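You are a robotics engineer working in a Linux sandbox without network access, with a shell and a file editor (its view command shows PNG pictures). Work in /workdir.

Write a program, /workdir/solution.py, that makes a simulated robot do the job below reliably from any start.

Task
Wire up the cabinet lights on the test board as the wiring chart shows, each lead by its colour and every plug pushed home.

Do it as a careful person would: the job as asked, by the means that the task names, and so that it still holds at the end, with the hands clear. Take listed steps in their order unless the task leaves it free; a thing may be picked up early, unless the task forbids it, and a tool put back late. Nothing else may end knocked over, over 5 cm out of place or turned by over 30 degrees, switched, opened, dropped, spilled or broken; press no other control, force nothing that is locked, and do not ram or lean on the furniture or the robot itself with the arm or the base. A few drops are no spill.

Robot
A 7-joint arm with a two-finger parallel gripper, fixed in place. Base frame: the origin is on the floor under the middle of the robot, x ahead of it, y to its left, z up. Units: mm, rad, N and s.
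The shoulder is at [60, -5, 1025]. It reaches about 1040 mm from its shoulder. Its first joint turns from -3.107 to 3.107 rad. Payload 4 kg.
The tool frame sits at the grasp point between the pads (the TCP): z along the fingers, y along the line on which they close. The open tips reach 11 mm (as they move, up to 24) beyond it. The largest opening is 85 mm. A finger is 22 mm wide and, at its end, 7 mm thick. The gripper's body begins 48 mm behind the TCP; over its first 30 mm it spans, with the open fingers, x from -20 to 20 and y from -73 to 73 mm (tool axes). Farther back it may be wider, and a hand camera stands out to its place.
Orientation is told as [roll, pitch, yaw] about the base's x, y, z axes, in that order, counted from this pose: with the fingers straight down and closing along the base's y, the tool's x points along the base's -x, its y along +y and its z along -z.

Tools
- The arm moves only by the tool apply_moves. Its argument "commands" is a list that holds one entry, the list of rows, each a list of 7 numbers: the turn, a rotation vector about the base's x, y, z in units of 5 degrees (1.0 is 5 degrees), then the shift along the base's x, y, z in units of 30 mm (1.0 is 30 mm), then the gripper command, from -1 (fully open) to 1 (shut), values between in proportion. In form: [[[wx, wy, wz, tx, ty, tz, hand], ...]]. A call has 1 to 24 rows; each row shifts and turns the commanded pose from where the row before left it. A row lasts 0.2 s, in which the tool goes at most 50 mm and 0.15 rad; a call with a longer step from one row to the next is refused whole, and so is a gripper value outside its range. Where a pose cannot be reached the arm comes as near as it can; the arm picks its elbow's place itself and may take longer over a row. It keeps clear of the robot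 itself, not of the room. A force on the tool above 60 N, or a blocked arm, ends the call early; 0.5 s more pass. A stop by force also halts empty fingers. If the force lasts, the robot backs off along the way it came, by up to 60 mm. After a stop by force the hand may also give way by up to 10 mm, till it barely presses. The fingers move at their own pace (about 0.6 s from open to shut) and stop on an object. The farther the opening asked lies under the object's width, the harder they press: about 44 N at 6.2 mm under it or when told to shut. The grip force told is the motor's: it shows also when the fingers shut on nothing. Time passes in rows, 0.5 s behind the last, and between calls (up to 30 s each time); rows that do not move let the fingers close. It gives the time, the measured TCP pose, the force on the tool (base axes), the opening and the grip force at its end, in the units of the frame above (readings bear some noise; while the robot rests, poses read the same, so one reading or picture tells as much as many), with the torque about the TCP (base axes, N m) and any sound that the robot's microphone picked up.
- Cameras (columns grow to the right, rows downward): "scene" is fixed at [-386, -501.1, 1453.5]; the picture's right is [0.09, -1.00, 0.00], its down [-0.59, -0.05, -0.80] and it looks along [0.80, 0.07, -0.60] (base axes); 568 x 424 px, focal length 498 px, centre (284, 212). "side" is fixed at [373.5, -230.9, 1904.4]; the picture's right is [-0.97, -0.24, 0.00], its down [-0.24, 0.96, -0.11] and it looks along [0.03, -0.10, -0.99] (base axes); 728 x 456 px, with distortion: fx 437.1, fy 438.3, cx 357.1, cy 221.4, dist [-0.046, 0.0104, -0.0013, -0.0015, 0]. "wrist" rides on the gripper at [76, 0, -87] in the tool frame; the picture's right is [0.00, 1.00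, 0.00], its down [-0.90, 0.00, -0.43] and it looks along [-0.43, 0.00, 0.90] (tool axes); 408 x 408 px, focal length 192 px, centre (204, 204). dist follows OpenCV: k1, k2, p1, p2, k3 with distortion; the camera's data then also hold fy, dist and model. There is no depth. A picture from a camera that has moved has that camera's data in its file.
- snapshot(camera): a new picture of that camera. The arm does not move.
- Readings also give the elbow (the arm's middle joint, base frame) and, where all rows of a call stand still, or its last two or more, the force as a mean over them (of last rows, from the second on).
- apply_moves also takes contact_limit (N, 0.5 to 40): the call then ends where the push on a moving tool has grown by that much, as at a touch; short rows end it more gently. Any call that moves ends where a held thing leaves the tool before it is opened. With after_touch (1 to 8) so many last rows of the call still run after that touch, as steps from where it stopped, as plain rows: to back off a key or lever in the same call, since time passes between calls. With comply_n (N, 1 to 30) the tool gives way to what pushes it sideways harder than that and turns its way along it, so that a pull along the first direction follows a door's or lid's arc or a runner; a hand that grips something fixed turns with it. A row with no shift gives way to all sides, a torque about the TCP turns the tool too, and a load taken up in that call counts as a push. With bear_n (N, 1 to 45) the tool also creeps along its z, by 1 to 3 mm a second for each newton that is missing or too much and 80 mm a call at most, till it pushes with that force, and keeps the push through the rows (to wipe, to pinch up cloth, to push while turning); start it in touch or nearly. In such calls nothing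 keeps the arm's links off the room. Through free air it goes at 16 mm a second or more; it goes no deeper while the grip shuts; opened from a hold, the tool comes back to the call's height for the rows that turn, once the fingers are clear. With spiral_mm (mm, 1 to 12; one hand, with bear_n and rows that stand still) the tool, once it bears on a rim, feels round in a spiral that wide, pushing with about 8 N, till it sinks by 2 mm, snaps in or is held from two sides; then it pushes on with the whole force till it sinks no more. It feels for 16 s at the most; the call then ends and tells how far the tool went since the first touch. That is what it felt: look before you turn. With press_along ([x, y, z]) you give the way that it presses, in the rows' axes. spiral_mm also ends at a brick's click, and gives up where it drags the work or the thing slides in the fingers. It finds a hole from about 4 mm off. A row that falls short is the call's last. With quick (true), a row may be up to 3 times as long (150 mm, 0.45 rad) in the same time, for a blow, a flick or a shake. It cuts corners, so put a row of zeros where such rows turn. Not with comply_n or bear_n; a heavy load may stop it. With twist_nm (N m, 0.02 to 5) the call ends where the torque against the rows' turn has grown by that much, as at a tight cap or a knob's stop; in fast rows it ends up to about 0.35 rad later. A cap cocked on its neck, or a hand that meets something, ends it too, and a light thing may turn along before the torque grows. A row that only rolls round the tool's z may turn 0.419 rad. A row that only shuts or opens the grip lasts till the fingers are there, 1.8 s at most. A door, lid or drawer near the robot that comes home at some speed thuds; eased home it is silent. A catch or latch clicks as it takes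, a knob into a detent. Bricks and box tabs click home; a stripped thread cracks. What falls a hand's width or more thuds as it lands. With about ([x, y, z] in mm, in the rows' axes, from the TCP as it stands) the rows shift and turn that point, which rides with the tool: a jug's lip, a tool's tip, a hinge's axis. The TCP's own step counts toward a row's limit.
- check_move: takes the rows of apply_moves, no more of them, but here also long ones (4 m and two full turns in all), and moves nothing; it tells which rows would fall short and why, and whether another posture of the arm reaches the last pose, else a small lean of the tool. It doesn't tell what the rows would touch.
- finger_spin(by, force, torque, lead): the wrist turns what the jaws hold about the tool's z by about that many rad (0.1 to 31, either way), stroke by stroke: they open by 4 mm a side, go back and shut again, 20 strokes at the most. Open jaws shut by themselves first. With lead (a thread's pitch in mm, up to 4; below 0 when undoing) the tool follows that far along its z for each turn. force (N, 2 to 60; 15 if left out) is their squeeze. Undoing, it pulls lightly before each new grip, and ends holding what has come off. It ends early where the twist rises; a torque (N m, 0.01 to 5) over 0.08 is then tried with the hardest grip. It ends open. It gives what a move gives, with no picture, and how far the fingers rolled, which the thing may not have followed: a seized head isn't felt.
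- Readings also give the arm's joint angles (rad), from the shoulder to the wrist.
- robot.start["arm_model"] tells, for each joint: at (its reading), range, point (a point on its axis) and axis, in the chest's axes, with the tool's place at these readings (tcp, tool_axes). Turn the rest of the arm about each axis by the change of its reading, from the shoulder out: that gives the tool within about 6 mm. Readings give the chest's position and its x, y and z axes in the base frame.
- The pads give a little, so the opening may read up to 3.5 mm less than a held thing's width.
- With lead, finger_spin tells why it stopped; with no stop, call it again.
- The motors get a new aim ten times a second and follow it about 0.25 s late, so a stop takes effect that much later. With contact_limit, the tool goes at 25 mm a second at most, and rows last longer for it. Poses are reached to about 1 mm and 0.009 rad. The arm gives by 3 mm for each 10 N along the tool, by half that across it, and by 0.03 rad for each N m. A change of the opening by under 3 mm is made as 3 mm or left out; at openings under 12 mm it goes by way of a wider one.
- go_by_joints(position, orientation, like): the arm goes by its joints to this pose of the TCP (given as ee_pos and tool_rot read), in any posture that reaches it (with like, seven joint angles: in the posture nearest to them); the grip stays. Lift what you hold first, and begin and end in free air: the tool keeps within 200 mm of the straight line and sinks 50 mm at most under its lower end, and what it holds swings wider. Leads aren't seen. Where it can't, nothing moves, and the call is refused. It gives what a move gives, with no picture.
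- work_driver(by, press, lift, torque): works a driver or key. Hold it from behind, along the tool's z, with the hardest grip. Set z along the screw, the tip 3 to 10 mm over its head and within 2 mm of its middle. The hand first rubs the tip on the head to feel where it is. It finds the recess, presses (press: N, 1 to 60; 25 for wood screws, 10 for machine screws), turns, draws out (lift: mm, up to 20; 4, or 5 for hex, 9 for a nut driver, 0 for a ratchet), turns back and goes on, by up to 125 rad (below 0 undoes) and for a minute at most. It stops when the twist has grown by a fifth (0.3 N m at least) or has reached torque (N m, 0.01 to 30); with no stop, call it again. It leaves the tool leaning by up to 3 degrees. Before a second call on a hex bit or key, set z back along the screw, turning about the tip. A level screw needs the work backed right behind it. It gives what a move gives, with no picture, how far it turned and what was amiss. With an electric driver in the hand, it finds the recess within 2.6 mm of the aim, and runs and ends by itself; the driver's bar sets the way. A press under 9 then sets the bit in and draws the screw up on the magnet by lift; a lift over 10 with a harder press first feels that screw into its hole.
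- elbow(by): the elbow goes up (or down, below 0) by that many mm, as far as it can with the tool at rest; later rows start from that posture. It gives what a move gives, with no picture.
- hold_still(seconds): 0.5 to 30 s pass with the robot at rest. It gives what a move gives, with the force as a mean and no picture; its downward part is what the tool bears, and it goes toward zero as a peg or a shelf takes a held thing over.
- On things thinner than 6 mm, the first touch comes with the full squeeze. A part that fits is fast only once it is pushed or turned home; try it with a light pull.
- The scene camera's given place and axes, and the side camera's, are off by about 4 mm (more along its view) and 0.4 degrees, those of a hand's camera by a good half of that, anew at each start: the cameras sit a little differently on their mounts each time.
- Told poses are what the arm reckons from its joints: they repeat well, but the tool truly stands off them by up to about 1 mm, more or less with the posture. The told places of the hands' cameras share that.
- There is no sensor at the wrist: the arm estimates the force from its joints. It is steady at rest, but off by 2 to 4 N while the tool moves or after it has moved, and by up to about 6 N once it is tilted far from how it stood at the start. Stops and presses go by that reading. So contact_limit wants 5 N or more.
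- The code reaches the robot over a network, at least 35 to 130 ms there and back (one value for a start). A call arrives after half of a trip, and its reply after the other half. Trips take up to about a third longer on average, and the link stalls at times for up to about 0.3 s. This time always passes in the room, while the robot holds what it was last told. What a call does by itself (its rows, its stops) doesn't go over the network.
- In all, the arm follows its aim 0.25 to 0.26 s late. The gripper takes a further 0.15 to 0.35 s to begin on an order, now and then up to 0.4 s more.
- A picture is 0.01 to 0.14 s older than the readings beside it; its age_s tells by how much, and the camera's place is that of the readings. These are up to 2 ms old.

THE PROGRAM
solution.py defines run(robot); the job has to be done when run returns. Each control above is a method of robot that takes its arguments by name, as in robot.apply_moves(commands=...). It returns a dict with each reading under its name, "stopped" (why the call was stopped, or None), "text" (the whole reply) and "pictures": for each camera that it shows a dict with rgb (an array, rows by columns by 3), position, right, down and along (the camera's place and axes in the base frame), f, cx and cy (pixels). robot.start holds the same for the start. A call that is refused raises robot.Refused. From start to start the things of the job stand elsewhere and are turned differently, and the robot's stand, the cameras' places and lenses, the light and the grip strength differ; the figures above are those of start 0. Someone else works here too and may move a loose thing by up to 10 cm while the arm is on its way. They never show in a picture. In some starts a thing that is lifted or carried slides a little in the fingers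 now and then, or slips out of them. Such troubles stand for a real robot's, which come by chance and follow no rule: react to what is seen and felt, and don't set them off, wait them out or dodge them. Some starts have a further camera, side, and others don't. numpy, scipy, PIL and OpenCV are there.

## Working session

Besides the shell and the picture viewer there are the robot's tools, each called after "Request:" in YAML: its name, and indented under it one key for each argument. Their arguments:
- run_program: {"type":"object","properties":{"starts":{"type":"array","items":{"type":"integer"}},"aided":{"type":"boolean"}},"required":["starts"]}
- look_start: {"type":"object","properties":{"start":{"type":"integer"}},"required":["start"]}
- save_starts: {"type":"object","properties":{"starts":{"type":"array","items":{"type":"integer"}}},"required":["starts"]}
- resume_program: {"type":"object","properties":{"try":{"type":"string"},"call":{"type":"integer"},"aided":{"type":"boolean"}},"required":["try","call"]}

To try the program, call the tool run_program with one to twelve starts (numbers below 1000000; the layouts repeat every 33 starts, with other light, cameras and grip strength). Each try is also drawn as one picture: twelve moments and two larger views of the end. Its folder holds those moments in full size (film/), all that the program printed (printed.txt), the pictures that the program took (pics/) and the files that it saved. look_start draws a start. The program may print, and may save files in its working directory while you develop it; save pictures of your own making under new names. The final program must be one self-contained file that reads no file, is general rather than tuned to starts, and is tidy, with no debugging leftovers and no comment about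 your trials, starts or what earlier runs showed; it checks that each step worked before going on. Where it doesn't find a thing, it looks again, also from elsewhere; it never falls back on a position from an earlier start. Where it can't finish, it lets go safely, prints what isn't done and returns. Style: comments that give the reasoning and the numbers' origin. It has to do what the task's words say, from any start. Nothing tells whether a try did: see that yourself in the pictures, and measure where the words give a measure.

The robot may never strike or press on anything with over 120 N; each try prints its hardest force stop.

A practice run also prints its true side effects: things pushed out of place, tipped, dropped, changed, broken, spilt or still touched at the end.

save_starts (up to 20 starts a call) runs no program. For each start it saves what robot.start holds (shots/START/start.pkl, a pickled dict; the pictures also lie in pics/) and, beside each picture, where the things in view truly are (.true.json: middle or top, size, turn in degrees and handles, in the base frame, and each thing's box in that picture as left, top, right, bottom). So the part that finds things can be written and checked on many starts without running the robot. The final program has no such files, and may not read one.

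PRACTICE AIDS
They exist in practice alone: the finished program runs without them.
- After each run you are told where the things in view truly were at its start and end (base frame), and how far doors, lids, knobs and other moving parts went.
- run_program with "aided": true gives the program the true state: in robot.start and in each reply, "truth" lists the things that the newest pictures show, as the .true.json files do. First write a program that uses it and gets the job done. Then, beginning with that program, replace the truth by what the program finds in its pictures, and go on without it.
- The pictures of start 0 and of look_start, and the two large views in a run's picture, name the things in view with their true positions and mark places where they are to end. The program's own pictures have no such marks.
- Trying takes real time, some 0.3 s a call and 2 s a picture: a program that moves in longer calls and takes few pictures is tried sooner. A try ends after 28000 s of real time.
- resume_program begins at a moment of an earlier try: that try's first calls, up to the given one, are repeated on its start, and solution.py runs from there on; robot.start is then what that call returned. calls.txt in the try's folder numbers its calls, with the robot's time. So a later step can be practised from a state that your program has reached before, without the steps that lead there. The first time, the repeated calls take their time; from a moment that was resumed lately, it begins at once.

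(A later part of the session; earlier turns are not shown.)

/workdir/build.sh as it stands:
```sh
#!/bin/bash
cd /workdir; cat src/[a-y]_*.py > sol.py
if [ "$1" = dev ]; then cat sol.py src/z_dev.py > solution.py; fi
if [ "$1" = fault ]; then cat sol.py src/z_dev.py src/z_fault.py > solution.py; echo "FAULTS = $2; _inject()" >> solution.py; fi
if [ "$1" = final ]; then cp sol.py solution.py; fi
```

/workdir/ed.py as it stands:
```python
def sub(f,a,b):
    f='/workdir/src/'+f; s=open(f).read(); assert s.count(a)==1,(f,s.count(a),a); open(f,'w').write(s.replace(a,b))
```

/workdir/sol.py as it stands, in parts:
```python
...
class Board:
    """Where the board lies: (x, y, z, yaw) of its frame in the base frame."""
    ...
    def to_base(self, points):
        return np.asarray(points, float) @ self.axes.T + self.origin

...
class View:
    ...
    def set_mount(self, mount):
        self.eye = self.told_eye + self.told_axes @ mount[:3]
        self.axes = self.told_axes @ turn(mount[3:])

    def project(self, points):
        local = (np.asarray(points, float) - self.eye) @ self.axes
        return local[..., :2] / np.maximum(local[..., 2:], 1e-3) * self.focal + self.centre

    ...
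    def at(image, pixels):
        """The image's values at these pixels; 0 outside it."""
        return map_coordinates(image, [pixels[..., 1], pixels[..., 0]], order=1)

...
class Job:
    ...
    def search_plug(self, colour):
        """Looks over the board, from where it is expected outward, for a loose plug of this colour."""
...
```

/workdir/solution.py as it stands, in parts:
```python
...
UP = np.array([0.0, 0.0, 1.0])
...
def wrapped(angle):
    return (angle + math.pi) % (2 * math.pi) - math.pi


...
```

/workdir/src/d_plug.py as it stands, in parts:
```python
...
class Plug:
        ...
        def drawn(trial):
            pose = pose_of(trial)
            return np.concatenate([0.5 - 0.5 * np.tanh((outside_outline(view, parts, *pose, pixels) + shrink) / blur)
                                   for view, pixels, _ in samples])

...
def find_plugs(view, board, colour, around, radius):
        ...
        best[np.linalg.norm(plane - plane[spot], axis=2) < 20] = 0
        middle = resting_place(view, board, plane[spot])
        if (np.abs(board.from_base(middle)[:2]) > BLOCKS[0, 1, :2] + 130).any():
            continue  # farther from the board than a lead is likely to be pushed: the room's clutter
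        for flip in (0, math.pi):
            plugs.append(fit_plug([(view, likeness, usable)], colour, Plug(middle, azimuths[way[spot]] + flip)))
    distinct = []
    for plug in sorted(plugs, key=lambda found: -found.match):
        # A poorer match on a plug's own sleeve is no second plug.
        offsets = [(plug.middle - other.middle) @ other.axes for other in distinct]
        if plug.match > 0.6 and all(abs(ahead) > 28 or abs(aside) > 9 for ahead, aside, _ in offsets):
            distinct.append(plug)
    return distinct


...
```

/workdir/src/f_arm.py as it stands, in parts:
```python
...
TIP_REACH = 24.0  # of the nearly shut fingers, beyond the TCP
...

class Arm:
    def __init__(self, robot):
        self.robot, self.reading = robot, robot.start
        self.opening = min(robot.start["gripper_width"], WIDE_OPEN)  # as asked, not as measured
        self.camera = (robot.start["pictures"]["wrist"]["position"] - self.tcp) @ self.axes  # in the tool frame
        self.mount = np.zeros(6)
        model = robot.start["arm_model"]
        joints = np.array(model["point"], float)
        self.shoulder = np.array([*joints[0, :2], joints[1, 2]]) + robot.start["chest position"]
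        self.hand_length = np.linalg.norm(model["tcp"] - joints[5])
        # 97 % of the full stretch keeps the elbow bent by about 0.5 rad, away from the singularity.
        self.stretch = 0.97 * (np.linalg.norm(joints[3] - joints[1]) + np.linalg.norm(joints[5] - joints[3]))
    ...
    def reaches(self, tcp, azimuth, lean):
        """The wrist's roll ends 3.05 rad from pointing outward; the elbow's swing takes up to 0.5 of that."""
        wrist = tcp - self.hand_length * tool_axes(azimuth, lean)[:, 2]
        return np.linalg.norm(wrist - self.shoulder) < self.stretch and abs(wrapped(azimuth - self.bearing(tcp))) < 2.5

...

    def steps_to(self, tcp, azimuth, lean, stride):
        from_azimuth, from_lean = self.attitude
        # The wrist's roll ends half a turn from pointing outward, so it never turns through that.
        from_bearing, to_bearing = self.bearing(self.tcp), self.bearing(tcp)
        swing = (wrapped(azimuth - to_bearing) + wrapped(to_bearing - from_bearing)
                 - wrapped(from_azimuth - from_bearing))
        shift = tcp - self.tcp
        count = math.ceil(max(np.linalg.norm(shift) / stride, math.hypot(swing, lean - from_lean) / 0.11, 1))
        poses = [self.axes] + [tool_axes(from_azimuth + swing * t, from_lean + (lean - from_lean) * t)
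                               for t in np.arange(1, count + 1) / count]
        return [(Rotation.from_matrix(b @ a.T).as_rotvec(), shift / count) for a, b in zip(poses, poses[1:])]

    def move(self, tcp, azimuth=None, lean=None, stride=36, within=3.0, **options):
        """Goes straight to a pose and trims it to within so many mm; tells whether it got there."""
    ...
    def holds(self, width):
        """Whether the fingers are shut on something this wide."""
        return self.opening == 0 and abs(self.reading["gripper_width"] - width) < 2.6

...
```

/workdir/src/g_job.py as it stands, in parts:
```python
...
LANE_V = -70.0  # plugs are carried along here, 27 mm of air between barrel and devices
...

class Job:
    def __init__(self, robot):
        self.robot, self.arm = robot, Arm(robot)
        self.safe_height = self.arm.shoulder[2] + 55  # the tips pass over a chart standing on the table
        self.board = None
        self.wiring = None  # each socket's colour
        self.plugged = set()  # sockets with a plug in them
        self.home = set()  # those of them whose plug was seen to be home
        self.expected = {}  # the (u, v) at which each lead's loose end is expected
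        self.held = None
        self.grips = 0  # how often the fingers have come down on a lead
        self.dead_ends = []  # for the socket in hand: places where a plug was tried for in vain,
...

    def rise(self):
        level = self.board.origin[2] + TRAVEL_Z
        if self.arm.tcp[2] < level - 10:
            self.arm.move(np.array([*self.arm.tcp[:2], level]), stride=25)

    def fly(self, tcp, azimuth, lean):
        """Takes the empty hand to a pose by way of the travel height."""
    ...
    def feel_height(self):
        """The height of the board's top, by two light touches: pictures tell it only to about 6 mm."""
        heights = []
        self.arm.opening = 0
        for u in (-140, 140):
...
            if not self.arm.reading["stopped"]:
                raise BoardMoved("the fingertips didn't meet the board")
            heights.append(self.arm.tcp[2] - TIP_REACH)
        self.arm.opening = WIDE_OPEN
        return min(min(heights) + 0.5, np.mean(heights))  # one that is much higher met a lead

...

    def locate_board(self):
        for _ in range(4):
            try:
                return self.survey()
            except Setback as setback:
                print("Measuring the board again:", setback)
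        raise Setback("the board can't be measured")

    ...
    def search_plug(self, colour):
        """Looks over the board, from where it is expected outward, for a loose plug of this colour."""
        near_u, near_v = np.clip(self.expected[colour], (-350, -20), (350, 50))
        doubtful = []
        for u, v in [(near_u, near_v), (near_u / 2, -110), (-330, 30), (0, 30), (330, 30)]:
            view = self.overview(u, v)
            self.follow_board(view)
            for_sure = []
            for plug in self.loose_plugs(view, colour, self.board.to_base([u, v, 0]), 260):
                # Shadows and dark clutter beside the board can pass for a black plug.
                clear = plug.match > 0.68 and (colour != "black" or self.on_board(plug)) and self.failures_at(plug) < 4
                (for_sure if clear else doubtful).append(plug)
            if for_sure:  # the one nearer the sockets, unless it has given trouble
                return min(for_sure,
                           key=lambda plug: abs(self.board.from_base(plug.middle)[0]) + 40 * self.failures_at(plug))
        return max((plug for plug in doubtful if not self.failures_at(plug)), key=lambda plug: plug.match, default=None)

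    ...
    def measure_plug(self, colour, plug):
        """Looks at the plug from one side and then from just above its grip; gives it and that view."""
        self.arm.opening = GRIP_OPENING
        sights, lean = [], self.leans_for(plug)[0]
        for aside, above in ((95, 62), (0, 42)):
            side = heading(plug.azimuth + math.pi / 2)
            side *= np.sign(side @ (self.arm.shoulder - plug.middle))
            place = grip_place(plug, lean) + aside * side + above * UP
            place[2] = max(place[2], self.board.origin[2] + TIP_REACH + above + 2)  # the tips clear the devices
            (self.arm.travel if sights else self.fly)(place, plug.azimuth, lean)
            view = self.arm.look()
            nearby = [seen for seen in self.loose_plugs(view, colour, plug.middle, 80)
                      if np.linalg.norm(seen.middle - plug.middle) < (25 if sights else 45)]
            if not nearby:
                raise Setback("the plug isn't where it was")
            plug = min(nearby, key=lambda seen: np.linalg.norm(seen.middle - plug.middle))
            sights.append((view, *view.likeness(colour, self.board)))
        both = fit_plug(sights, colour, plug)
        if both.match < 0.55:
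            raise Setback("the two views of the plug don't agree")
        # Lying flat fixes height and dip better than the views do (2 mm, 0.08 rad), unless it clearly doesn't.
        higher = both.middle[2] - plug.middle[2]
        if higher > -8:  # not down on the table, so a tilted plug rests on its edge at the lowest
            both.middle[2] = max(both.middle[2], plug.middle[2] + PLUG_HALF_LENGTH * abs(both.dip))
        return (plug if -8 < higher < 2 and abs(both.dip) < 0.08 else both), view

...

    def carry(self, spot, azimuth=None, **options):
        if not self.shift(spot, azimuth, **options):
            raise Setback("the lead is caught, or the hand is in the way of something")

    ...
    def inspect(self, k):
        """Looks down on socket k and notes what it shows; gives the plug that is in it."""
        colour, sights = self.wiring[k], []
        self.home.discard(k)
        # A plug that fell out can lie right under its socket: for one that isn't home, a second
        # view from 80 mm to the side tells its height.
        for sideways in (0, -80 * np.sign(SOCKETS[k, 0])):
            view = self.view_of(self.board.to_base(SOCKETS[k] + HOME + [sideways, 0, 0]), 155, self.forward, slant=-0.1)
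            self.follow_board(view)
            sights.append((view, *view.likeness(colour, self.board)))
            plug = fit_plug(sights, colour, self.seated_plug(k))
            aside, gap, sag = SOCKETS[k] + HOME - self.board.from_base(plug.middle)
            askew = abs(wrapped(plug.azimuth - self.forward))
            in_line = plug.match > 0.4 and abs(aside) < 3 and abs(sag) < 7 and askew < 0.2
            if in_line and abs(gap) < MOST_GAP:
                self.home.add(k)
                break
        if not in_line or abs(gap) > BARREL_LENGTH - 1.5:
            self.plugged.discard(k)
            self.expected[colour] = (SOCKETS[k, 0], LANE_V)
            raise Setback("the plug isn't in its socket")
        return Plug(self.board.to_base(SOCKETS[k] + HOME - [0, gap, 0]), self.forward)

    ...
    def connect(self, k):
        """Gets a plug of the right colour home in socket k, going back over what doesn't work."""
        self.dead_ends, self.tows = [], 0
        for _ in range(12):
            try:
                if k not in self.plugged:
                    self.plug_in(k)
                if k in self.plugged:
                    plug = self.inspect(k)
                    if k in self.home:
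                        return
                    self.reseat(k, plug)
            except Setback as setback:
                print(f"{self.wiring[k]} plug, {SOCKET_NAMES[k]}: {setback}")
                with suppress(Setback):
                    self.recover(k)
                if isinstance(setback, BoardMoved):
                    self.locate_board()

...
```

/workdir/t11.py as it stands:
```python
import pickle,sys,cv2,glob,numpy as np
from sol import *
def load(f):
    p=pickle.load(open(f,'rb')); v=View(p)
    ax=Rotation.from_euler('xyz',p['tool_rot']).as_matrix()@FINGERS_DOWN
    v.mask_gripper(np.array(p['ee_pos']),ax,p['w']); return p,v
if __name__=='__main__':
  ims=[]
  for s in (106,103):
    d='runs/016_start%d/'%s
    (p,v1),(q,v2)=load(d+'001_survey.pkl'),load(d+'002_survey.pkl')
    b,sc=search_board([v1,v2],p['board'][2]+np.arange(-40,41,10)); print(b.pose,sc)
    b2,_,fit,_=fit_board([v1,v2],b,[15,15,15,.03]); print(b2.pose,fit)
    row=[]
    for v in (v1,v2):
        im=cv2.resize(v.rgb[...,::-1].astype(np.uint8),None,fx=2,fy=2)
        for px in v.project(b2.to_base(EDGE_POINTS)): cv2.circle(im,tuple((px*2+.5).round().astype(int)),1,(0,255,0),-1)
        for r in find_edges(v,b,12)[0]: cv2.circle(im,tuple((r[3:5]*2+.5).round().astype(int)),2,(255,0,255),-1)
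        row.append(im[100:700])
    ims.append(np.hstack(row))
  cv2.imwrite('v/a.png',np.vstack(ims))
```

View /workdir/v/a.png

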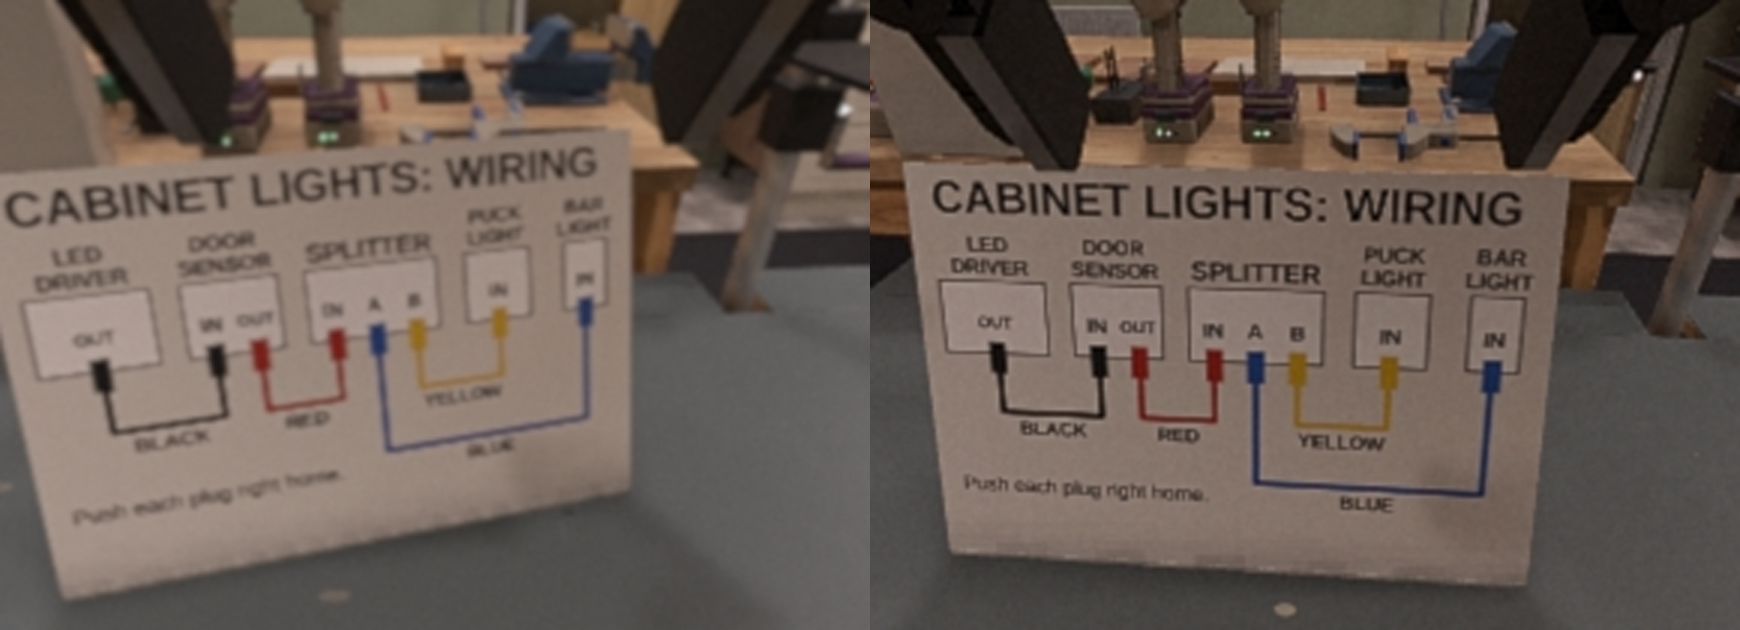

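```bash
cd /workdir && cat > t14.py <<'E'
from t11 import *
rows=[]
for s in (110,111,112,113,114,115):
    ims=[]
    q=pickle.load(open(sorted(glob.glob('runs/017_start%d/*search_plug.pkl'%s))[0],'rb')); b=Board(q['board'])
    for n,(u0,u1) in ((6,(-150,-50)),(5,(-40,92))):
        p,v=load('runs/017_start%d/%03d_survey.pkl'%(s,n)); v.set_mount(q['mount'])
        u,z=np.meshgrid(np.arange(u0,u1,.25),np.arange(44,0,-.25))
        px=v.project(b.to_base(np.stack([u,0*u-20,z],-1)))
        ims.append(np.stack([v.at(v.rgb[...,c],px) for c in (2,1,0)],-1))
    rows.append(np.hstack(ims))
cv2.imwrite('v/a.png',np.clip(np.vstack(rows)*1.4,0,255).astype(np.uint8))
E
python3 t14.py
```

```text
(no output)
```

View /workdir/v/a.png

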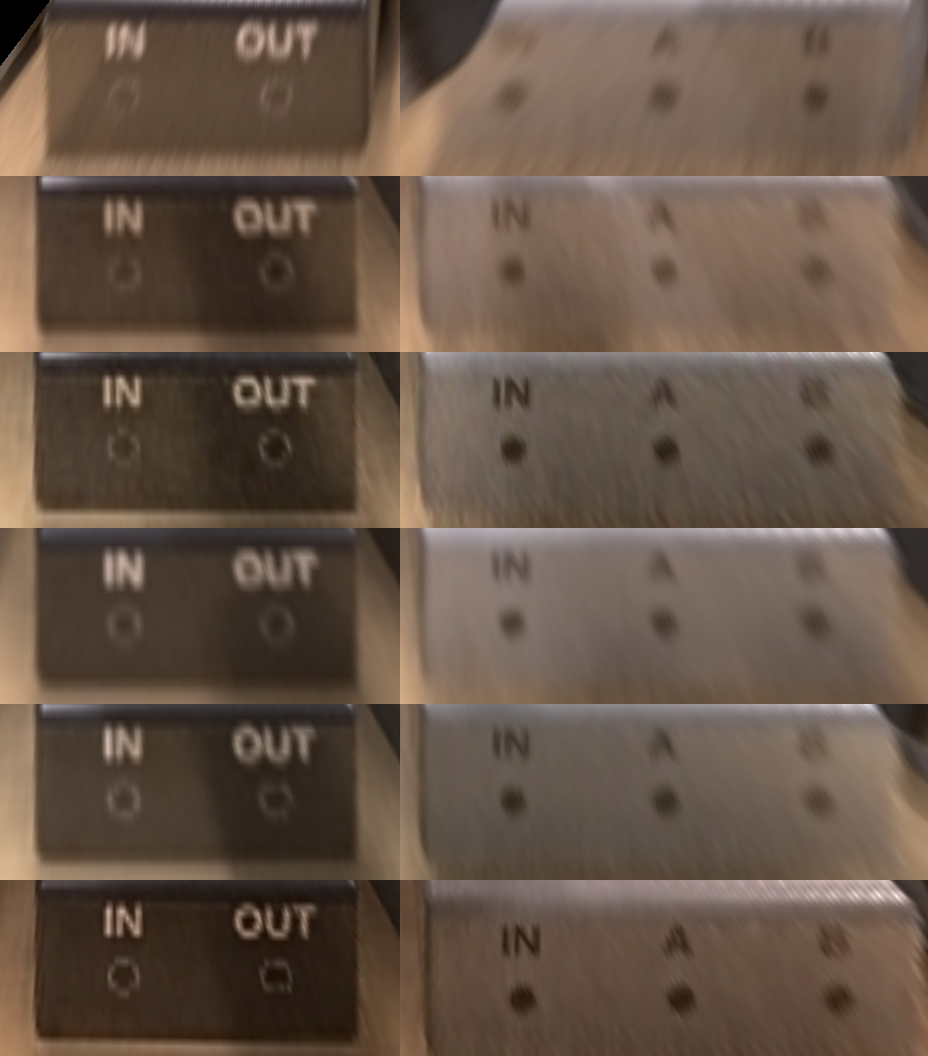

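```bash
cd /workdir && python3 - <<'E'
from ed import sub
sub('g_job.py','''        for u in (-140, 140):
            self.fly(self.board.to_base([u, LANE_V - 10, TIP_REACH + 28]), self.forward, 0)
            self.arm.move(self.arm.tcp - 44 * UP, stride=2, contact_limit=5)
''','''        for u in (-140, 140):  # in front of the devices, feeling from their height on down
            self.fly(self.board.to_base([u, LANE_V - 10, TIP_REACH + 40]), self.forward, 0)
            self.arm.move(self.arm.tcp - 52 * UP, stride=2.2, contact_limit=5)
''')
sub('g_job.py','''                # Shadows and dark clutter beside the board can pass for a black plug.
''','''                # A plug in plain view fills 0.7 and more of its outline, but shadows and dark clutter
                # beside the board can pass for a black one.
''')
sub('g_job.py','''        for aside, above in ((95, 62), (0, 42)):
''','''        for aside, above in ((95, 62), (0, 42)):  # the sight lines cross at some 30 degrees
''')
sub('g_job.py','''            askew = abs(wrapped(plug.azimuth - self.forward))
''','''            askew = abs(wrapped(plug.azimuth - self.forward))
            # A socket holds its plug straight and 14 mm higher than it would lie on the board.
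''')
sub('g_job.py','''        for _ in range(12):
            try:
                if k not in self.plugged:''','''        for _ in range(12):  # enough for a few slips, tows by the cord and fresh pushes in a row
            try:
                if k not in self.plugged:''')
sub('g_job.py','''    def locate_board(self):
''','''    def locate_board(self):
        """Surveys the board till it works; each go takes its pictures from where the last one put it."""
''')
sub('g_job.py','''    def carry(self, spot, azimuth=None, **options):
''','''    def carry(self, spot, azimuth=None, **options):
        """A shift that has to get there."""
''')
sub('g_job.py','''    def rise(self):
''','''    def rise(self):
        """Straight up to the travel height, if the hand is below it."""
''')
sub('g_job.py','''class Job:
    def __init__''','''class Job:
    """Measures the board, reads the chart, then finds, carries, pushes home and checks plug after plug."""

    def __init__''')
sub('f_arm.py','''class Arm:
    def __init__''','''class Arm:
    """The robot's controls in terms of poses, with its latest reading."""

    def __init__''')
sub('f_arm.py','''    def steps_to(self, tcp, azimuth, lean, stride):
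''','''    def steps_to(self, tcp, azimuth, lean, stride):
        """The straight way to a pose, in steps of stride mm and 0.11 rad at most (a row may turn 0.15)."""
''')
sub('f_arm.py','''        """Whether the fingers are shut on something this wide."""
''','''        """Whether the fingers are shut on something this wide; the 2.6 mm allow for the pads' give."""
''')
sub('f_arm.py','''        """The wrist's roll ends 3.05 rad from pointing outward; the elbow's swing takes up to 0.5 of that."""
''','''        """Whether a pose lies within the arm's stretch and the wrist's roll.

        The roll ends 3.05 rad from pointing outward, and the elbow's swing takes up to 0.5 of that.
        """
''')
sub('d_plug.py','''        # A poorer match on a plug's own sleeve is no second plug.
''','''        # Under 0.6 it is a bend of cord or a blot, and a poorer match on a plug's own sleeve is no second plug.
''')
E
./build.sh final; awk 'length>120{print FILENAME":"FNR": "length}' solution.py; python3 -c "import solution"; grep -nE "^# -{20}" -B3 solution.py | grep -vE "^--" | sed -n 1,60p | cut -c1-70 | grep -B3 -A0 -E ":# -" | head -60; grep -niE "start [0-9]|trial|debug|TODO|truth|aided|open\(" solution.py
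```

```text
14-from scipy.optimize import least_squares
15-from scipy.spatial.transform import Rotation
16-
17:# -----------------------------------------------------------------
18-# The parts' own dimensions, as measured on them. Where they stand 
19:# -----------------------------------------------------------------
85-        return np.where(np.isfinite(nearest), distance.argmin(1), -
86-
87-
88:# -----------------------------------------------------------------
89-# Pictures
90:# -----------------------------------------------------------------
185-        return np.maximum(on_wood, on_table) * ramp(self.red_by_bl
186-
187-
188:# ----------------------------------------------------------------
189-# Finding the board
190:# ----------------------------------------------------------------
365-    return board, state[4:], (fitting + 10) / (sum(expected) + 10)
366-
367-
368:# ----------------------------------------------------------------
369-# Finding plugs
370:# ----------------------------------------------------------------
537-        places.append(Plug(resting_place(view, board, point), azim
538-    return places[:len(places) - lost]
539-
540:# ----------------------------------------------------------------
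541-# Reading the chart
542:# ----------------------------------------------------------------
582-        return None
583-    return wiring
584-
585:# ----------------------------------------------------------------
586-# The arm
587:# ----------------------------------------------------------------
726-        return view
727-
728-
729:# ----------------------------------------------------------------
730-# The job
731:# ----------------------------------------------------------------
355:            trial, parts = adopt(values), [(values - prior) / spread]
357:                off = misses(view, trial, rows)
431:        def drawn(trial):
432:            pose = pose_of(trial)
437:        values = least_squares(lambda trial: np.concatenate([drawn(trial) - seen, trial / spread]), values,
```

```bash
cd /workdir && sed -i '1i\\' src/e_chart.py src/f_arm.py && sed -i 's/\btrial\b/candidate/g' src/c_board.py src/d_plug.py && python3 - <<'E'
from ed import sub
sub('d_plug.py','''        values = least_squares(lambda candidate: np.concatenate([drawn(candidate) - seen, candidate / spread]), values,
                               x_scale=spread, max_nfev=12).x''','''        values = least_squares(lambda candidate: np.concatenate([drawn(candidate) - seen, candidate / spread]),
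                               values, x_scale=spread, max_nfev=12).x''')
E
./build.sh final; awk 'length>120{print FILENAME":"FNR": "length}' solution.py; python3 -c "import solution"; sed -n 536,544p solution.py; sed -n 583,590p solution.py; md5sum solution.py
cat > chk.py <<'E'
"""paste 'truly, at the end' lines on stdin -> plug offsets from home in the board frame"""
import sys,re,numpy as np
U=[-215,-119,-81,-12,26,64,146,236]; W='black black red red blue yellow yellow blue'.split()
for l in sys.stdin:
    if 'plug' not in l: continue
    P=[(m[0],np.array(eval(m[1]))) for m in re.findall(r'(\w+) plug middle (\[.*?\])',l)]
    b=re.search(r'board middle (\[.*?\]), turned (\S+)',l); o=np.array(eval(b[1])); y=np.radians(float(b[2]))
    A=np.array([[np.cos(y),np.sin(y)],[-np.sin(y),np.cos(y)]])
    Q=sorted([(*(A@(p-o)[:2]),p[2],c) for c,p in P]); q=np.array([x[:3] for x in Q])
    line=np.polyfit(q[:,0],q[:,1],1)
    print(l[:4],[x[3] for x in Q]==W,'du',np.abs(q[:,0]-U).max().round(1),'v',line[1].round(1),'dev',np.abs(q[:,1]-np.polyval(line,q[:,0])).max().round(1),'z',q[:,2].min(),q[:,2].max())
E
```

```text
        point = point - CORD_STEP * heading(azimuth)
        places.append(Plug(resting_place(view, board, point), azimuth, match=scores.max()))
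    return places[:len(places) - lost]


# ---------------------------------------------------------------------------------------------
# Reading the chart
# ---------------------------------------------------------------------------------------------

        return None
    return wiring


# ---------------------------------------------------------------------------------------------
# The arm
# ---------------------------------------------------------------------------------------------

ba4d3831831184d5a5ed6cbed8fe4b62  solution.py
```

Request:
run_program:
  starts: [2013,7411,15842,30277,48555,61234,77779,90210,123456,250001,500017,876543]

```text
start 2013: the program ran to its end; ended at 462 s after 223 calls; force stops 0; side effects: none; picture: runs/018_start2013/film.png
truly, at the start (base frame, mm): black lead middle [684.0, -112.0, 763.0]; black plug middle [780.0, -156.0, 767.0], turned -130.0 degrees; black plug middle [744.0, -199.0, 767.0], turned -130.0 degrees; red lead middle [626.0, -181.0, 763.0]; red plug middle [722.0, -225.0, 767.0], turned -130.0 degrees; red plug middle [686.0, -268.0, 767.0], turned -130.0 degrees; blue lead middle [152.0, -749.0, 763.0]; blue plug middle [248.0, -793.0, 767.0], turned -130.0 degrees; blue plug middle [212.0, -836.0, 767.0], turned -130.0 degrees; yellow lead middle [209.0, -680.0, 763.0]; yellow plug middle [306.0, -724.0, 767.0], turned -130.0 degrees; yellow plug middle [270.0, -767.0, 767.0], turned -130.0 degrees; light test board middle [441.0, -450.0, 772.0], turned -130.0 degrees
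truly, at the end (base frame, mm): black lead middle [451.0, -234.0, 759.0]; black plug middle [553.0, -264.0, 781.0], turned -130.0 degrees; black plug middle [492.0, -337.0, 781.0], turned -130.0 degrees; red lead middle [369.0, -329.0, 760.0]; red plug middle [467.0, -366.0, 781.0], turned -130.0 degrees; red plug middle [423.0, -420.0, 781.0], turned -130.0 degrees; blue lead middle [265.0, -473.0, 767.0]; blue plug middle [399.0, -449.0, 781.0], turned -129.0 degrees; blue plug middle [264.0, -610.0, 781.0], turned -130.0 degrees; yellow lead middle [272.0, -446.0, 761.0]; yellow plug middle [374.0, -478.0, 781.0], turned -130.0 degrees; yellow plug middle [322.0, -541.0, 781.0], turned -130.0 degrees; light test board middle [441.0, -450.0, 772.0], turned -130.0 degrees; wiring chart middle [600.0, -702.0, 877.0], turned -147.0 degrees
truly, parts that move: laser bracket slides from 0 (shut) to 160 (open) mm: -0 at the start, -0 to -0 on the way, -0 at the end

start 7411: the program ran to its end; ended at 458 s after 220 calls; force stops 0; side effects: none; picture: runs/018_start7411/film.png
truly, at the start (base frame, mm): black lead middle [696.0, -102.0, 763.0]; black plug middle [790.0, -150.0, 767.0], turned -133.0 degrees; black plug middle [752.0, -191.0, 767.0], turned -133.0 degrees; red lead middle [635.0, -168.0, 763.0]; red plug middle [729.0, -216.0, 767.0], turned -133.0 degrees; red plug middle [691.0, -257.0, 767.0], turned -133.0 degrees; blue lead middle [133.0, -711.0, 763.0]; blue plug middle [227.0, -760.0, 767.0], turned -133.0 degrees; blue plug middle [189.0, -801.0, 767.0], turned -133.0 degrees; yellow lead middle [194.0, -645.0, 763.0]; yellow plug middle [288.0, -694.0, 767.0], turned -133.0 degrees; yellow plug middle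 [250.0, -735.0, 767.0], turned -133.0 degrees; light test board middle [437.0, -427.0, 772.0], turned -133.0 degrees
truly, at the end (base frame, mm): black lead middle [458.0, -211.0, 760.0]; black plug middle [558.0, -246.0, 781.0], turned -133.0 degrees; black plug middle [493.0, -317.0, 781.0], turned -133.0 degrees; red lead middle [371.0, -303.0, 759.0]; red plug middle [467.0, -345.0, 780.0], turned -133.0 degrees; red plug middle [420.0, -395.0, 780.0], turned -133.0 degrees; blue lead middle [260.0, -442.0, 766.0]; blue plug middle [394.0, -423.0, 781.0], turned -132.0 degrees; blue plug middle [252.0, -577.0, 781.0], turned -133.0 degrees; yellow lead middle [268.0, -414.0, 759.0]; yellow plug middle [369.0, -451.0, 781.0], turned -133.0 degrees; yellow plug middle [313.0, -511.0, 781.0], turned -133.0 degrees; light test board middle [437.0, -427.0, 772.0], turned -133.0 degrees; wiring chart middle [674.0, -654.0, 877.0], turned -134.0 degrees

start 15842: the program ran to its end; ended at 963 s after 442 calls; force stops 0; side effects: none; picture: runs/018_start15842/film.png
truly, at the start (base frame, mm): black lead middle [628.0, -32.0, 763.0]; black plug middle [725.0, -75.0, 767.0], turned -129.0 degrees; black plug middle [690.0, -118.0, 767.0], turned -129.0 degrees; red lead middle [571.0, -102.0, 763.0]; red plug middle [668.0, -144.0, 767.0], turned -129.0 degrees; red plug middle [633.0, -188.0, 767.0], turned -129.0 degrees; blue lead middle [105.0, -677.0, 763.0]; blue plug middle [202.0, -719.0, 767.0], turned -129.0 degrees; blue plug middle [166.0, -762.0, 767.0], turned -129.0 degrees; yellow lead middle [162.0, -607.0, 763.0]; yellow plug middle [258.0, -649.0, 767.0], turned -129.0 degrees; yellow plug middle [223.0, -693.0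, 767.0], turned -129.0 degrees; light test board middle [390.0, -373.0, 772.0], turned -129.0 degrees
truly, at the end (base frame, mm): black lead middle [415.0, -138.0, 761.0]; black plug middle [547.0, -95.0, 767.0], turned -79.0 degrees; black plug middle [439.0, -260.0, 781.0], turned -129.0 degrees; red lead middle [316.0, -254.0, 761.0]; red plug middle [415.0, -290.0, 781.0], turned -129.0 degrees; red plug middle [372.0, -343.0, 781.0], turned -129.0 degrees; blue lead middle [214.0, -399.0, 767.0]; blue plug middle [347.0, -372.0, 782.0], turned -129.0 degrees; blue plug middle [216.0, -536.0, 781.0], turned -130.0 degrees; yellow lead middle [221.0, -371.0, 761.0]; yellow plug middle [324.0, -402.0, 781.0], turned -129.0 degrees; yellow plug middle [272.0, -466.0, 781.0], turned -129.0 degrees; light test board middle [390.0, -373.0, 772.0], turned -129.0 degrees; wiring chart middle [626.0, -503.0, 877.0], turned -133.0 degrees
truly, parts that move: laser bracket slides from 0 (shut) to 160 (open) mm: -0 at the start, -0 to -0 on the way, -0 at the end
black plug, driver OUT: the plug isn't where it was
black plug, driver OUT: the plug isn't where it was
black plug, driver OUT: there is no room for the fingers along the cord
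black plug, driver OUT: the plug isn't where it was
black plug, driver OUT: the plug isn't where it was
black plug, driver OUT: the hand didn't get where it should
black plug, driver OUT: the plug isn't where it was
black plug, driver OUT: the plug isn't where it was
black plug, driver OUT: there is no room for the fingers along the cord
black plug, driver OUT: there is no room for the fingers along the cord
black plug, driver OUT: there is no room for the fingers along the cord
black plug, driver OUT: there is no room for the fingers along the cord
black plug, driver OUT: the plug isn't where it was
black plug, driver OUT: the plug isn't where it was
black plug, driver OUT: there is no room for the fingers along the cord
black plug, driver OUT: the plug isn't where it was
black plug, driver OUT: the plug isn't where it was
black plug, driver OUT: the plug isn't where it was
black plug, driver OUT: the hand didn't get where it should
black plug, driver OUT: the plug isn't where it was
black plug, driver OUT: there is no room for the fingers along the cord
black plug, driver OUT: there is no room for the fingers along the cord
black plug, driver OUT: there is no room for the fingers along the cord
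black plug, driver OUT: the plug isn't where it was
Not done: the plug for driver OUT

start 30277: the program ran to its end; ended at 3 s after 3 calls; force stops 0; side effects: none; picture: runs/018_start30277/film.png
truly, at the start (base frame, mm): black lead middle [683.0, -167.0, 763.0]; black plug middle [770.0, -228.0, 767.0], turned -140.0 degrees; black plug middle [727.0, -263.0, 767.0], turned -140.0 degrees; red lead middle [614.0, -224.0, 763.0]; red plug middle [701.0, -285.0, 767.0], turned -140.0 degrees; red plug middle [657.0, -321.0, 767.0], turned -140.0 degrees; blue lead middle [44.0, -696.0, 763.0]; blue plug middle [131.0, -757.0, 767.0], turned -140.0 degrees; blue plug middle [87.0, -793.0, 767.0], turned -140.0 degrees; yellow lead middle [113.0, -639.0, 763.0]; yellow plug middle [200.0, -699.0, 767.0], turned -140.0 degrees; yellow plug middle [157.0, -735.0, 767.0], turned -140.0 degrees; light test board middle [383.0, -455.0, 772.0], turned -140.0 degrees
truly, at the end (base frame, mm): black lead middle [683.0, -167.0, 763.0]; black plug middle [770.0, -228.0, 767.0], turned -140.0 degrees; black plug middle [727.0, -263.0, 767.0], turned -140.0 degrees; red lead middle [614.0, -224.0, 763.0]; red plug middle [701.0, -285.0, 767.0], turned -140.0 degrees; red plug middle [657.0, -321.0, 767.0], turned -140.0 degrees; blue lead middle [44.0, -696.0, 763.0]; blue plug middle [131.0, -757.0, 767.0], turned -140.0 degrees; blue plug middle [87.0, -793.0, 767.0], turned -140.0 degrees; yellow lead middle [113.0, -639.0, 763.0]; yellow plug middle [200.0, -699.0, 767.0], turned -140.0 degrees; yellow plug middle [157.0, -735.0, 767.0], turned -140.0 degrees; light test board middle [383.0, -455.0, 772.0], turned -140.0 degrees
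Stopped: the wrist can't be turned over
Not done: the plug for driver OUT
Not done: the plug for sensor IN
Not done: the plug for sensor OUT
Not done: the plug for splitter IN
Not done: the plug for splitter A
Not done: the plug for splitter B
Not done: the plug for puck light IN
Not done: the plug for bar light IN

start 48555: the program ran to its end; ended at 462 s after 228 calls; force stops 0; side effects: none; picture: runs/018_start48555/film.png
truly, at the start (base frame, mm): black lead middle [19.0, 706.0, 763.0]; black plug middle [76.0, 795.0, 767.0], turned -48.0 degrees; black plug middle [114.0, 754.0, 767.0], turned -48.0 degrees; red lead middle [79.0, 639.0, 763.0]; red plug middle [137.0, 728.0, 767.0], turned -48.0 degrees; red plug middle [174.0, 687.0, 767.0], turned -48.0 degrees; blue lead middle [573.0, 89.0, 763.0]; blue plug middle [630.0, 177.0, 767.0], turned -48.0 degrees; blue plug middle [668.0, 136.0, 767.0], turned -48.0 degrees; yellow lead middle [513.0, 155.0, 763.0]; yellow plug middle [570.0, 244.0, 767.0], turned -48.0 degrees; yellow plug middle [608.0, 203.0, 767.0], turned -48.0 degrees; light test board middle [319.0, 418.0, 772.0], turned -48.0 degrees
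truly, at the end (base frame, mm): black lead middle [107.0, 456.0, 761.0]; black plug middle [151.0, 555.0, 781.0], turned -48.0 degrees; black plug middle [215.0, 484.0, 781.0], turned -48.0 degrees; red lead middle [189.0, 364.0, 759.0]; red plug middle [240.0, 456.0, 781.0], turned -48.0 degrees; red plug middle [286.0, 404.0, 781.0], turned -48.0 degrees; blue lead middle [317.0, 240.0, 766.0]; blue plug middle [311.0, 376.0, 781.0], turned -48.0 degrees; blue plug middle [451.0, 220.0, 781.0], turned -49.0 degrees; yellow lead middle [291.0, 251.0, 759.0]; yellow plug middle [337.0, 348.0, 781.0], turned -48.0 degrees; yellow plug middle [391.0, 287.0, 781.0], turned -48.0 degrees; light test board middle [319.0, 418.0, 772.0], turned -48.0 degrees; wiring chart middle [586.0, 546.0, 877.0], turned -57.0 degrees

start 61234: the program ran to its end; ended at 467 s after 230 calls; force stops 0; side effects: none; picture: runs/018_start61234/film.png
truly, at the start (base frame, mm): black lead middle [696.0, -102.0, 763.0]; black plug middle [790.0, -150.0, 767.0], turned -133.0 degrees; black plug middle [752.0, -191.0, 767.0], turned -133.0 degrees; red lead middle [635.0, -168.0, 763.0]; red plug middle [729.0, -216.0, 767.0], turned -133.0 degrees; red plug middle [691.0, -257.0, 767.0], turned -133.0 degrees; blue lead middle [133.0, -711.0, 763.0]; blue plug middle [227.0, -760.0, 767.0], turned -133.0 degrees; blue plug middle [189.0, -801.0, 767.0], turned -133.0 degrees; yellow lead middle [194.0, -645.0, 763.0]; yellow plug middle [288.0, -694.0, 767.0], turned -133.0 degrees; yellow plug middle [250.0, -735.0, 767.0], turned -133.0 degrees; light test board middle [437.0, -427.0, 772.0], turned -133.0 degrees
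truly, at the end (base frame, mm): black lead middle [458.0, -211.0, 760.0]; black plug middle [558.0, -246.0, 781.0], turned -133.0 degrees; black plug middle [493.0, -317.0, 781.0], turned -133.0 degrees; red lead middle [371.0, -303.0, 759.0]; red plug middle [467.0, -345.0, 781.0], turned -133.0 degrees; red plug middle [420.0, -395.0, 781.0], turned -133.0 degrees; blue lead middle [260.0, -442.0, 766.0]; blue plug middle [394.0, -423.0, 781.0], turned -132.0 degrees; blue plug middle [252.0, -578.0, 781.0], turned -133.0 degrees; yellow lead middle [268.0, -415.0, 759.0]; yellow plug middle [369.0, -451.0, 781.0], turned -133.0 degrees; yellow plug middle [313.0, -512.0, 781.0], turned -133.0 degrees; light test board middle [437.0, -427.0, 772.0], turned -133.0 degrees; wiring chart middle [674.0, -654.0, 877.0], turned -134.0 degrees

start 77779: the program ran to its end; ended at 468 s after 230 calls; force stops 0; side effects: none; picture: runs/018_start77779/film.png
truly, at the start (base frame, mm): black lead middle [717.0, -111.0, 763.0]; black plug middle [815.0, -152.0, 767.0], turned -128.0 degrees; black plug middle [780.0, -196.0, 767.0], turned -128.0 degrees; red lead middle [661.0, -181.0, 763.0]; red plug middle [759.0, -222.0, 767.0], turned -128.0 degrees; red plug middle [724.0, -266.0, 767.0], turned -128.0 degrees; blue lead middle [202.0, -762.0, 763.0]; blue plug middle [300.0, -803.0, 767.0], turned -128.0 degrees; blue plug middle [265.0, -847.0, 767.0], turned -128.0 degrees; yellow lead middle [258.0, -691.0, 763.0]; yellow plug middle [356.0, -732.0, 767.0], turned -128.0 degrees; yellow plug middle [321.0, -776.0, 767.0], turned -128.0 degrees; light test board middle [484.0, -455.0, 772.0], turned -128.0 degrees
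truly, at the end (base frame, mm): black lead middle [490.0, -239.0, 761.0]; black plug middle [594.0, -267.0, 780.0], turned -128.0 degrees; black plug middle [534.0, -342.0, 781.0], turned -129.0 degrees; red lead middle [411.0, -337.0, 761.0]; red plug middle [510.0, -372.0, 781.0], turned -129.0 degrees; red plug middle [467.0, -426.0, 781.0], turned -129.0 degrees; blue lead middle [310.0, -483.0, 766.0]; blue plug middle [443.0, -455.0, 781.0], turned -128.0 degrees; blue plug middle [312.0, -619.0, 781.0], turned -129.0 degrees; yellow lead middle [316.0, -455.0, 761.0]; yellow plug middle [419.0, -485.0, 781.0], turned -129.0 degrees; yellow plug middle [368.0, -549.0, 781.0], turned -129.0 degrees; light test board middle [485.0, -456.0, 772.0], turned -129.0 degrees; wiring chart middle [694.0, -653.0, 877.0], turned -131.0 degrees
truly, parts that move: laser bracket slides from 0 (shut) to 160 (open) mm: -0 at the start, -0 to -0 on the way, -0 at the end; laser pole crank turns from 0 (shut) to 2880 (open) degrees: -0 at the start, -0 to -0 on the way, -0 at the end

start 90210: the program ran to its end; ended at 449 s after 218 calls; force stops 0; side effects: none; picture: runs/018_start90210/film.png
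truly, at the start (base frame, mm): black lead middle [663.0, -81.0, 763.0]; black plug middle [748.0, -143.0, 767.0], turned -141.0 degrees; black plug middle [705.0, -179.0, 767.0], turned -141.0 degrees; red lead middle [592.0, -138.0, 763.0]; red plug middle [678.0, -200.0, 767.0], turned -141.0 degrees; red plug middle [634.0, -235.0, 767.0], turned -141.0 degrees; blue lead middle [15.0, -600.0, 763.0]; blue plug middle [100.0, -662.0, 767.0], turned -141.0 degrees; blue plug middle [57.0, -697.0, 767.0], turned -141.0 degrees; yellow lead middle [85.0, -544.0, 763.0]; yellow plug middle [171.0, -606.0, 767.0], turned -141.0 degrees; yellow plug middle [127.0, -641.0, 767.0], turned -141.0 degrees; light test board middle [358.0, -364.0, 772.0], turned -141.0 degrees
truly, at the end (base frame, mm): black lead middle [410.0, -154.0, 762.0]; black plug middle [505.0, -204.0, 781.0], turned -142.0 degrees; black plug middle [430.0, -264.0, 781.0], turned -141.0 degrees; red lead middle [311.0, -232.0, 762.0]; red plug middle [400.0, -288.0, 781.0], turned -141.0 degrees; red plug middle [346.0, -331.0, 781.0], turned -141.0 degrees; blue lead middle [181.0, -353.0, 766.0]; blue plug middle [317.0, -355.0, 781.0], turned -141.0 degrees; blue plug middle [153.0, -486.0, 781.0], turned -142.0 degrees; yellow lead middle [193.0, -326.0, 761.0]; yellow plug middle [287.0, -378.0, 781.0], turned -141.0 degrees; yellow plug middle [223.0, -430.0, 781.0], turned -141.0 degrees; light test board middle [358.0, -364.0, 772.0], turned -141.0 degrees; wiring chart middle [564.0, -560.0, 877.0], turned -129.0 degrees

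start 123456: the program ran to its end; ended at 461 s after 226 calls; force stops 0; side effects: none; picture: runs/018_start123456/film.png
truly, at the start (base frame, mm): black lead middle [34.0, 632.0, 763.0]; black plug middle [82.0, 726.0, 767.0], turned -42.0 degrees; black plug middle [123.0, 688.0, 767.0], turned -42.0 degrees; red lead middle [100.0, 571.0, 763.0]; red plug middle [148.0, 665.0, 767.0], turned -42.0 degrees; red plug middle [190.0, 628.0, 767.0], turned -42.0 degrees; blue lead middle [648.0, 73.0, 763.0]; blue plug middle [696.0, 168.0, 767.0], turned -42.0 degrees; blue plug middle [737.0, 130.0, 767.0], turned -42.0 degrees; yellow lead middle [581.0, 134.0, 763.0]; yellow plug middle [629.0, 228.0, 767.0], turned -42.0 degrees; yellow plug middle [670.0, 190.0, 767.0], turned -42.0 degrees; light test board middle [361.0, 375.0, 772.0], turned -42.0 degrees
truly, at the end (base frame, mm): black lead middle [146.0, 396.0, 760.0]; black plug middle [181.0, 496.0, 781.0], turned -42.0 degrees; black plug middle [251.0, 431.0, 781.0], turned -42.0 degrees; red lead middle [238.0, 310.0, 759.0]; red plug middle [279.0, 406.0, 781.0], turned -42.0 degrees; red plug middle [330.0, 359.0, 781.0], turned -43.0 degrees; blue lead middle [377.0, 199.0, 766.0]; blue plug middle [358.0, 333.0, 781.0], turned -42.0 degrees; blue plug middle [513.0, 192.0, 781.0], turned -43.0 degrees; yellow lead middle [350.0, 207.0, 760.0]; yellow plug middle [386.0, 308.0, 781.0], turned -42.0 degrees; yellow plug middle [447.0, 253.0, 781.0], turned -43.0 degrees; light test board middle [362.0, 376.0, 772.0], turned -42.0 degrees; wiring chart middle [556.0, 649.0, 877.0], turned -37.0 degrees

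start 250001: the program ran to its end; ended at 500 s after 261 calls; force stops 0; side effects: none; picture: runs/018_start250001/film.png
truly, at the start (base frame, mm): black lead middle [726.0, -111.0, 763.0]; black plug middle [818.0, -163.0, 767.0], turned -135.0 degrees; black plug middle [778.0, -203.0, 767.0], turned -135.0 degrees; red lead middle [662.0, -174.0, 763.0]; red plug middle [754.0, -227.0, 767.0], turned -135.0 degrees; red plug middle [714.0, -266.0, 767.0], turned -135.0 degrees; blue lead middle [138.0, -697.0, 763.0]; blue plug middle [230.0, -749.0, 767.0], turned -135.0 degrees; blue plug middle [191.0, -789.0, 767.0], turned -135.0 degrees; yellow lead middle [202.0, -633.0, 763.0]; yellow plug middle [294.0, -686.0, 767.0], turned -135.0 degrees; yellow plug middle [254.0, -725.0, 767.0], turned -135.0 degrees; light test board middle [453.0, -425.0, 772.0], turned -135.0 degrees
truly, at the end (base frame, mm): black lead middle [483.0, -211.0, 760.0]; black plug middle [582.0, -250.0, 781.0], turned -135.0 degrees; black plug middle [514.0, -317.0, 781.0], turned -135.0 degrees; red lead middle [393.0, -299.0, 759.0]; red plug middle [487.0, -344.0, 781.0], turned -135.0 degrees; red plug middle [439.0, -393.0, 781.0], turned -135.0 degrees; blue lead middle [276.0, -434.0, 766.0]; blue plug middle [411.0, -420.0, 781.0], turned -134.0 degrees; blue plug middle [263.0, -568.0, 781.0], turned -135.0 degrees; yellow lead middle [286.0, -406.0, 759.0]; yellow plug middle [385.0, -447.0, 781.0], turned -135.0 degrees; yellow plug middle [327.0, -505.0, 781.0], turned -135.0 degrees; light test board middle [454.0, -425.0, 772.0], turned -135.0 degrees; wiring chart middle [754.0, -600.0, 877.0], turned -132.0 degrees
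black plug, sensor IN: the plug doesn't enter its socket

start 500017: the program ran to its end; ended at 465 s after 228 calls; force stops 0; side effects: none; picture: runs/018_start500017/film.png
truly, at the start (base frame, mm): black lead middle [716.0, -143.0, 763.0]; black plug middle [805.0, -201.0, 767.0], turned -139.0 degrees; black plug middle [763.0, -238.0, 767.0], turned -139.0 degrees; red lead middle [649.0, -202.0, 763.0]; red plug middle [737.0, -261.0, 767.0], turned -139.0 degrees; red plug middle [695.0, -297.0, 767.0], turned -139.0 degrees; blue lead middle [93.0, -691.0, 763.0]; blue plug middle [181.0, -749.0, 767.0], turned -139.0 degrees; blue plug middle [139.0, -786.0, 767.0], turned -139.0 degrees; yellow lead middle [160.0, -631.0, 763.0]; yellow plug middle [249.0, -689.0, 767.0], turned -139.0 degrees; yellow plug middle [207.0, -726.0, 767.0], turned -139.0 degrees; light test board middle [425.0, -440.0, 772.0], turned -139.0 degrees
truly, at the end (base frame, mm): black lead middle [467.0, -228.0, 761.0]; black plug middle [564.0, -273.0, 781.0], turned -139.0 degrees; black plug middle [492.0, -336.0, 781.0], turned -139.0 degrees; red lead middle [372.0, -309.0, 761.0]; red plug middle [464.0, -361.0, 781.0], turned -139.0 degrees; red plug middle [412.0, -407.0, 781.0], turned -139.0 degrees; blue lead middle [247.0, -436.0, 767.0]; blue plug middle [383.0, -432.0, 781.0], turned -138.0 degrees; blue plug middle [226.0, -570.0, 781.0], turned -139.0 degrees; yellow lead middle [258.0, -409.0, 761.0]; yellow plug middle [355.0, -457.0, 781.0], turned -139.0 degrees; yellow plug middle [293.0, -511.0, 781.0], turned -139.0 degrees; light test board middle [425.0, -440.0, 772.0], turned -139.0 degrees; wiring chart middle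 [657.0, -610.0, 877.0], turned -126.0 degrees

start 876543: the program ran to its end; ended at 436 s after 222 calls; force stops 0; side effects: none; picture: runs/018_start876543/film.png
truly, at the start (base frame, mm): black lead middle [669.0, 7.0, 763.0]; black plug middle [758.0, -49.0, 767.0], turned -138.0 degrees; black plug middle [717.0, -87.0, 767.0], turned -138.0 degrees; red lead middle [602.0, -53.0, 763.0]; red plug middle [692.0, -110.0, 767.0], turned -138.0 degrees; red plug middle [650.0, -147.0, 767.0], turned -138.0 degrees; blue lead middle [55.0, -551.0, 763.0]; blue plug middle [144.0, -608.0, 767.0], turned -138.0 degrees; blue plug middle [103.0, -645.0, 767.0], turned -138.0 degrees; yellow lead middle [121.0, -490.0, 763.0]; yellow plug middle [211.0, -547.0, 767.0], turned -138.0 degrees; yellow plug middle [169.0, -585.0, 767.0], turned -138.0 degrees; light test board middle [382.0, -294.0, 772.0], turned -138.0 degrees
truly, at the end (base frame, mm): black lead middle [421.0, -81.0, 761.0]; black plug middle [519.0, -125.0, 781.0], turned -137.0 degrees; black plug middle [448.0, -189.0, 781.0], turned -138.0 degrees; red lead middle [327.0, -165.0, 760.0]; red plug middle [419.0, -215.0, 780.0], turned -138.0 degrees; red plug middle [369.0, -261.0, 780.0], turned -138.0 degrees; blue lead middle [205.0, -294.0, 766.0]; blue plug middle [340.0, -287.0, 781.0], turned -137.0 degrees; blue plug middle [185.0, -428.0, 781.0], turned -138.0 degrees; yellow lead middle [216.0, -267.0, 759.0]; yellow plug middle [312.0, -313.0, 781.0], turned -138.0 degrees; yellow plug middle [252.0, -368.0, 781.0], turned -138.0 degrees; light test board middle [382.0, -294.0, 772.0], turned -138.0 degrees; wiring chart middle [666.0, -454.0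, 877.0], turned -143.0 degrees
```

```bash
cd /workdir; cat runs/018_start30277/calls.txt | cut -c1-400; ls runs/018_start30277/pics; ls runs/018_start15842/pics | wc -l; ls runs/018_start15842/pics | grep png | sed -n 36,60p | tr '\n' ' '; cat runs/018_start15842/pics/$(ls runs/018_start15842/pics | grep json | sed -n 40p); sed -n 150,156p runs/018_start15842/calls.txt | cut -c1-250
```

```text
1 3.3 s apply_moves
000_scene.json
000_scene.png
000_side.json
000_side.png
000_wrist.json
000_wrist.png
332
158_wrist.png 169_wrist.png 179_wrist.png 181_wrist.png 183_wrist.png 185_wrist.png 194_wrist.png 204_wrist.png 206_wrist.png 208_wrist.png 210_wrist.png 222_wrist.png 231_wrist.png 233_wrist.png 236_wrist.png 238_wrist.png 240_wrist.png 242_wrist.png 244_wrist.png 246_wrist.png 249_wrist.png 251_wrist.png 253_wrist.png 255_wrist.png 257_wrist.png {"position": [349.2, -105.9, 937.9], "right": [-0.2998, 0.954, -0.0031], "down": [0.8602, 0.2717, 0.4316], "along": [0.4126, 0.1267, -0.902], "f": 192.5, "cx": 204.0, "cy": 204.0, "age_s": 0.081}150 324.8 s snapshot
151 329.5 s apply_moves
152 329.6 s snapshot
153 331.9 s apply_moves
154 331.9 s snapshot
155 333.7 s apply_moves
156 335.3 s apply_moves
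```

Request:
save_starts:
  starts: [30277]

```text
shots/30277: start.pkl, pics/000_scene.true.json, pics/000_wrist.true.json, pics/000_side.true.json
```

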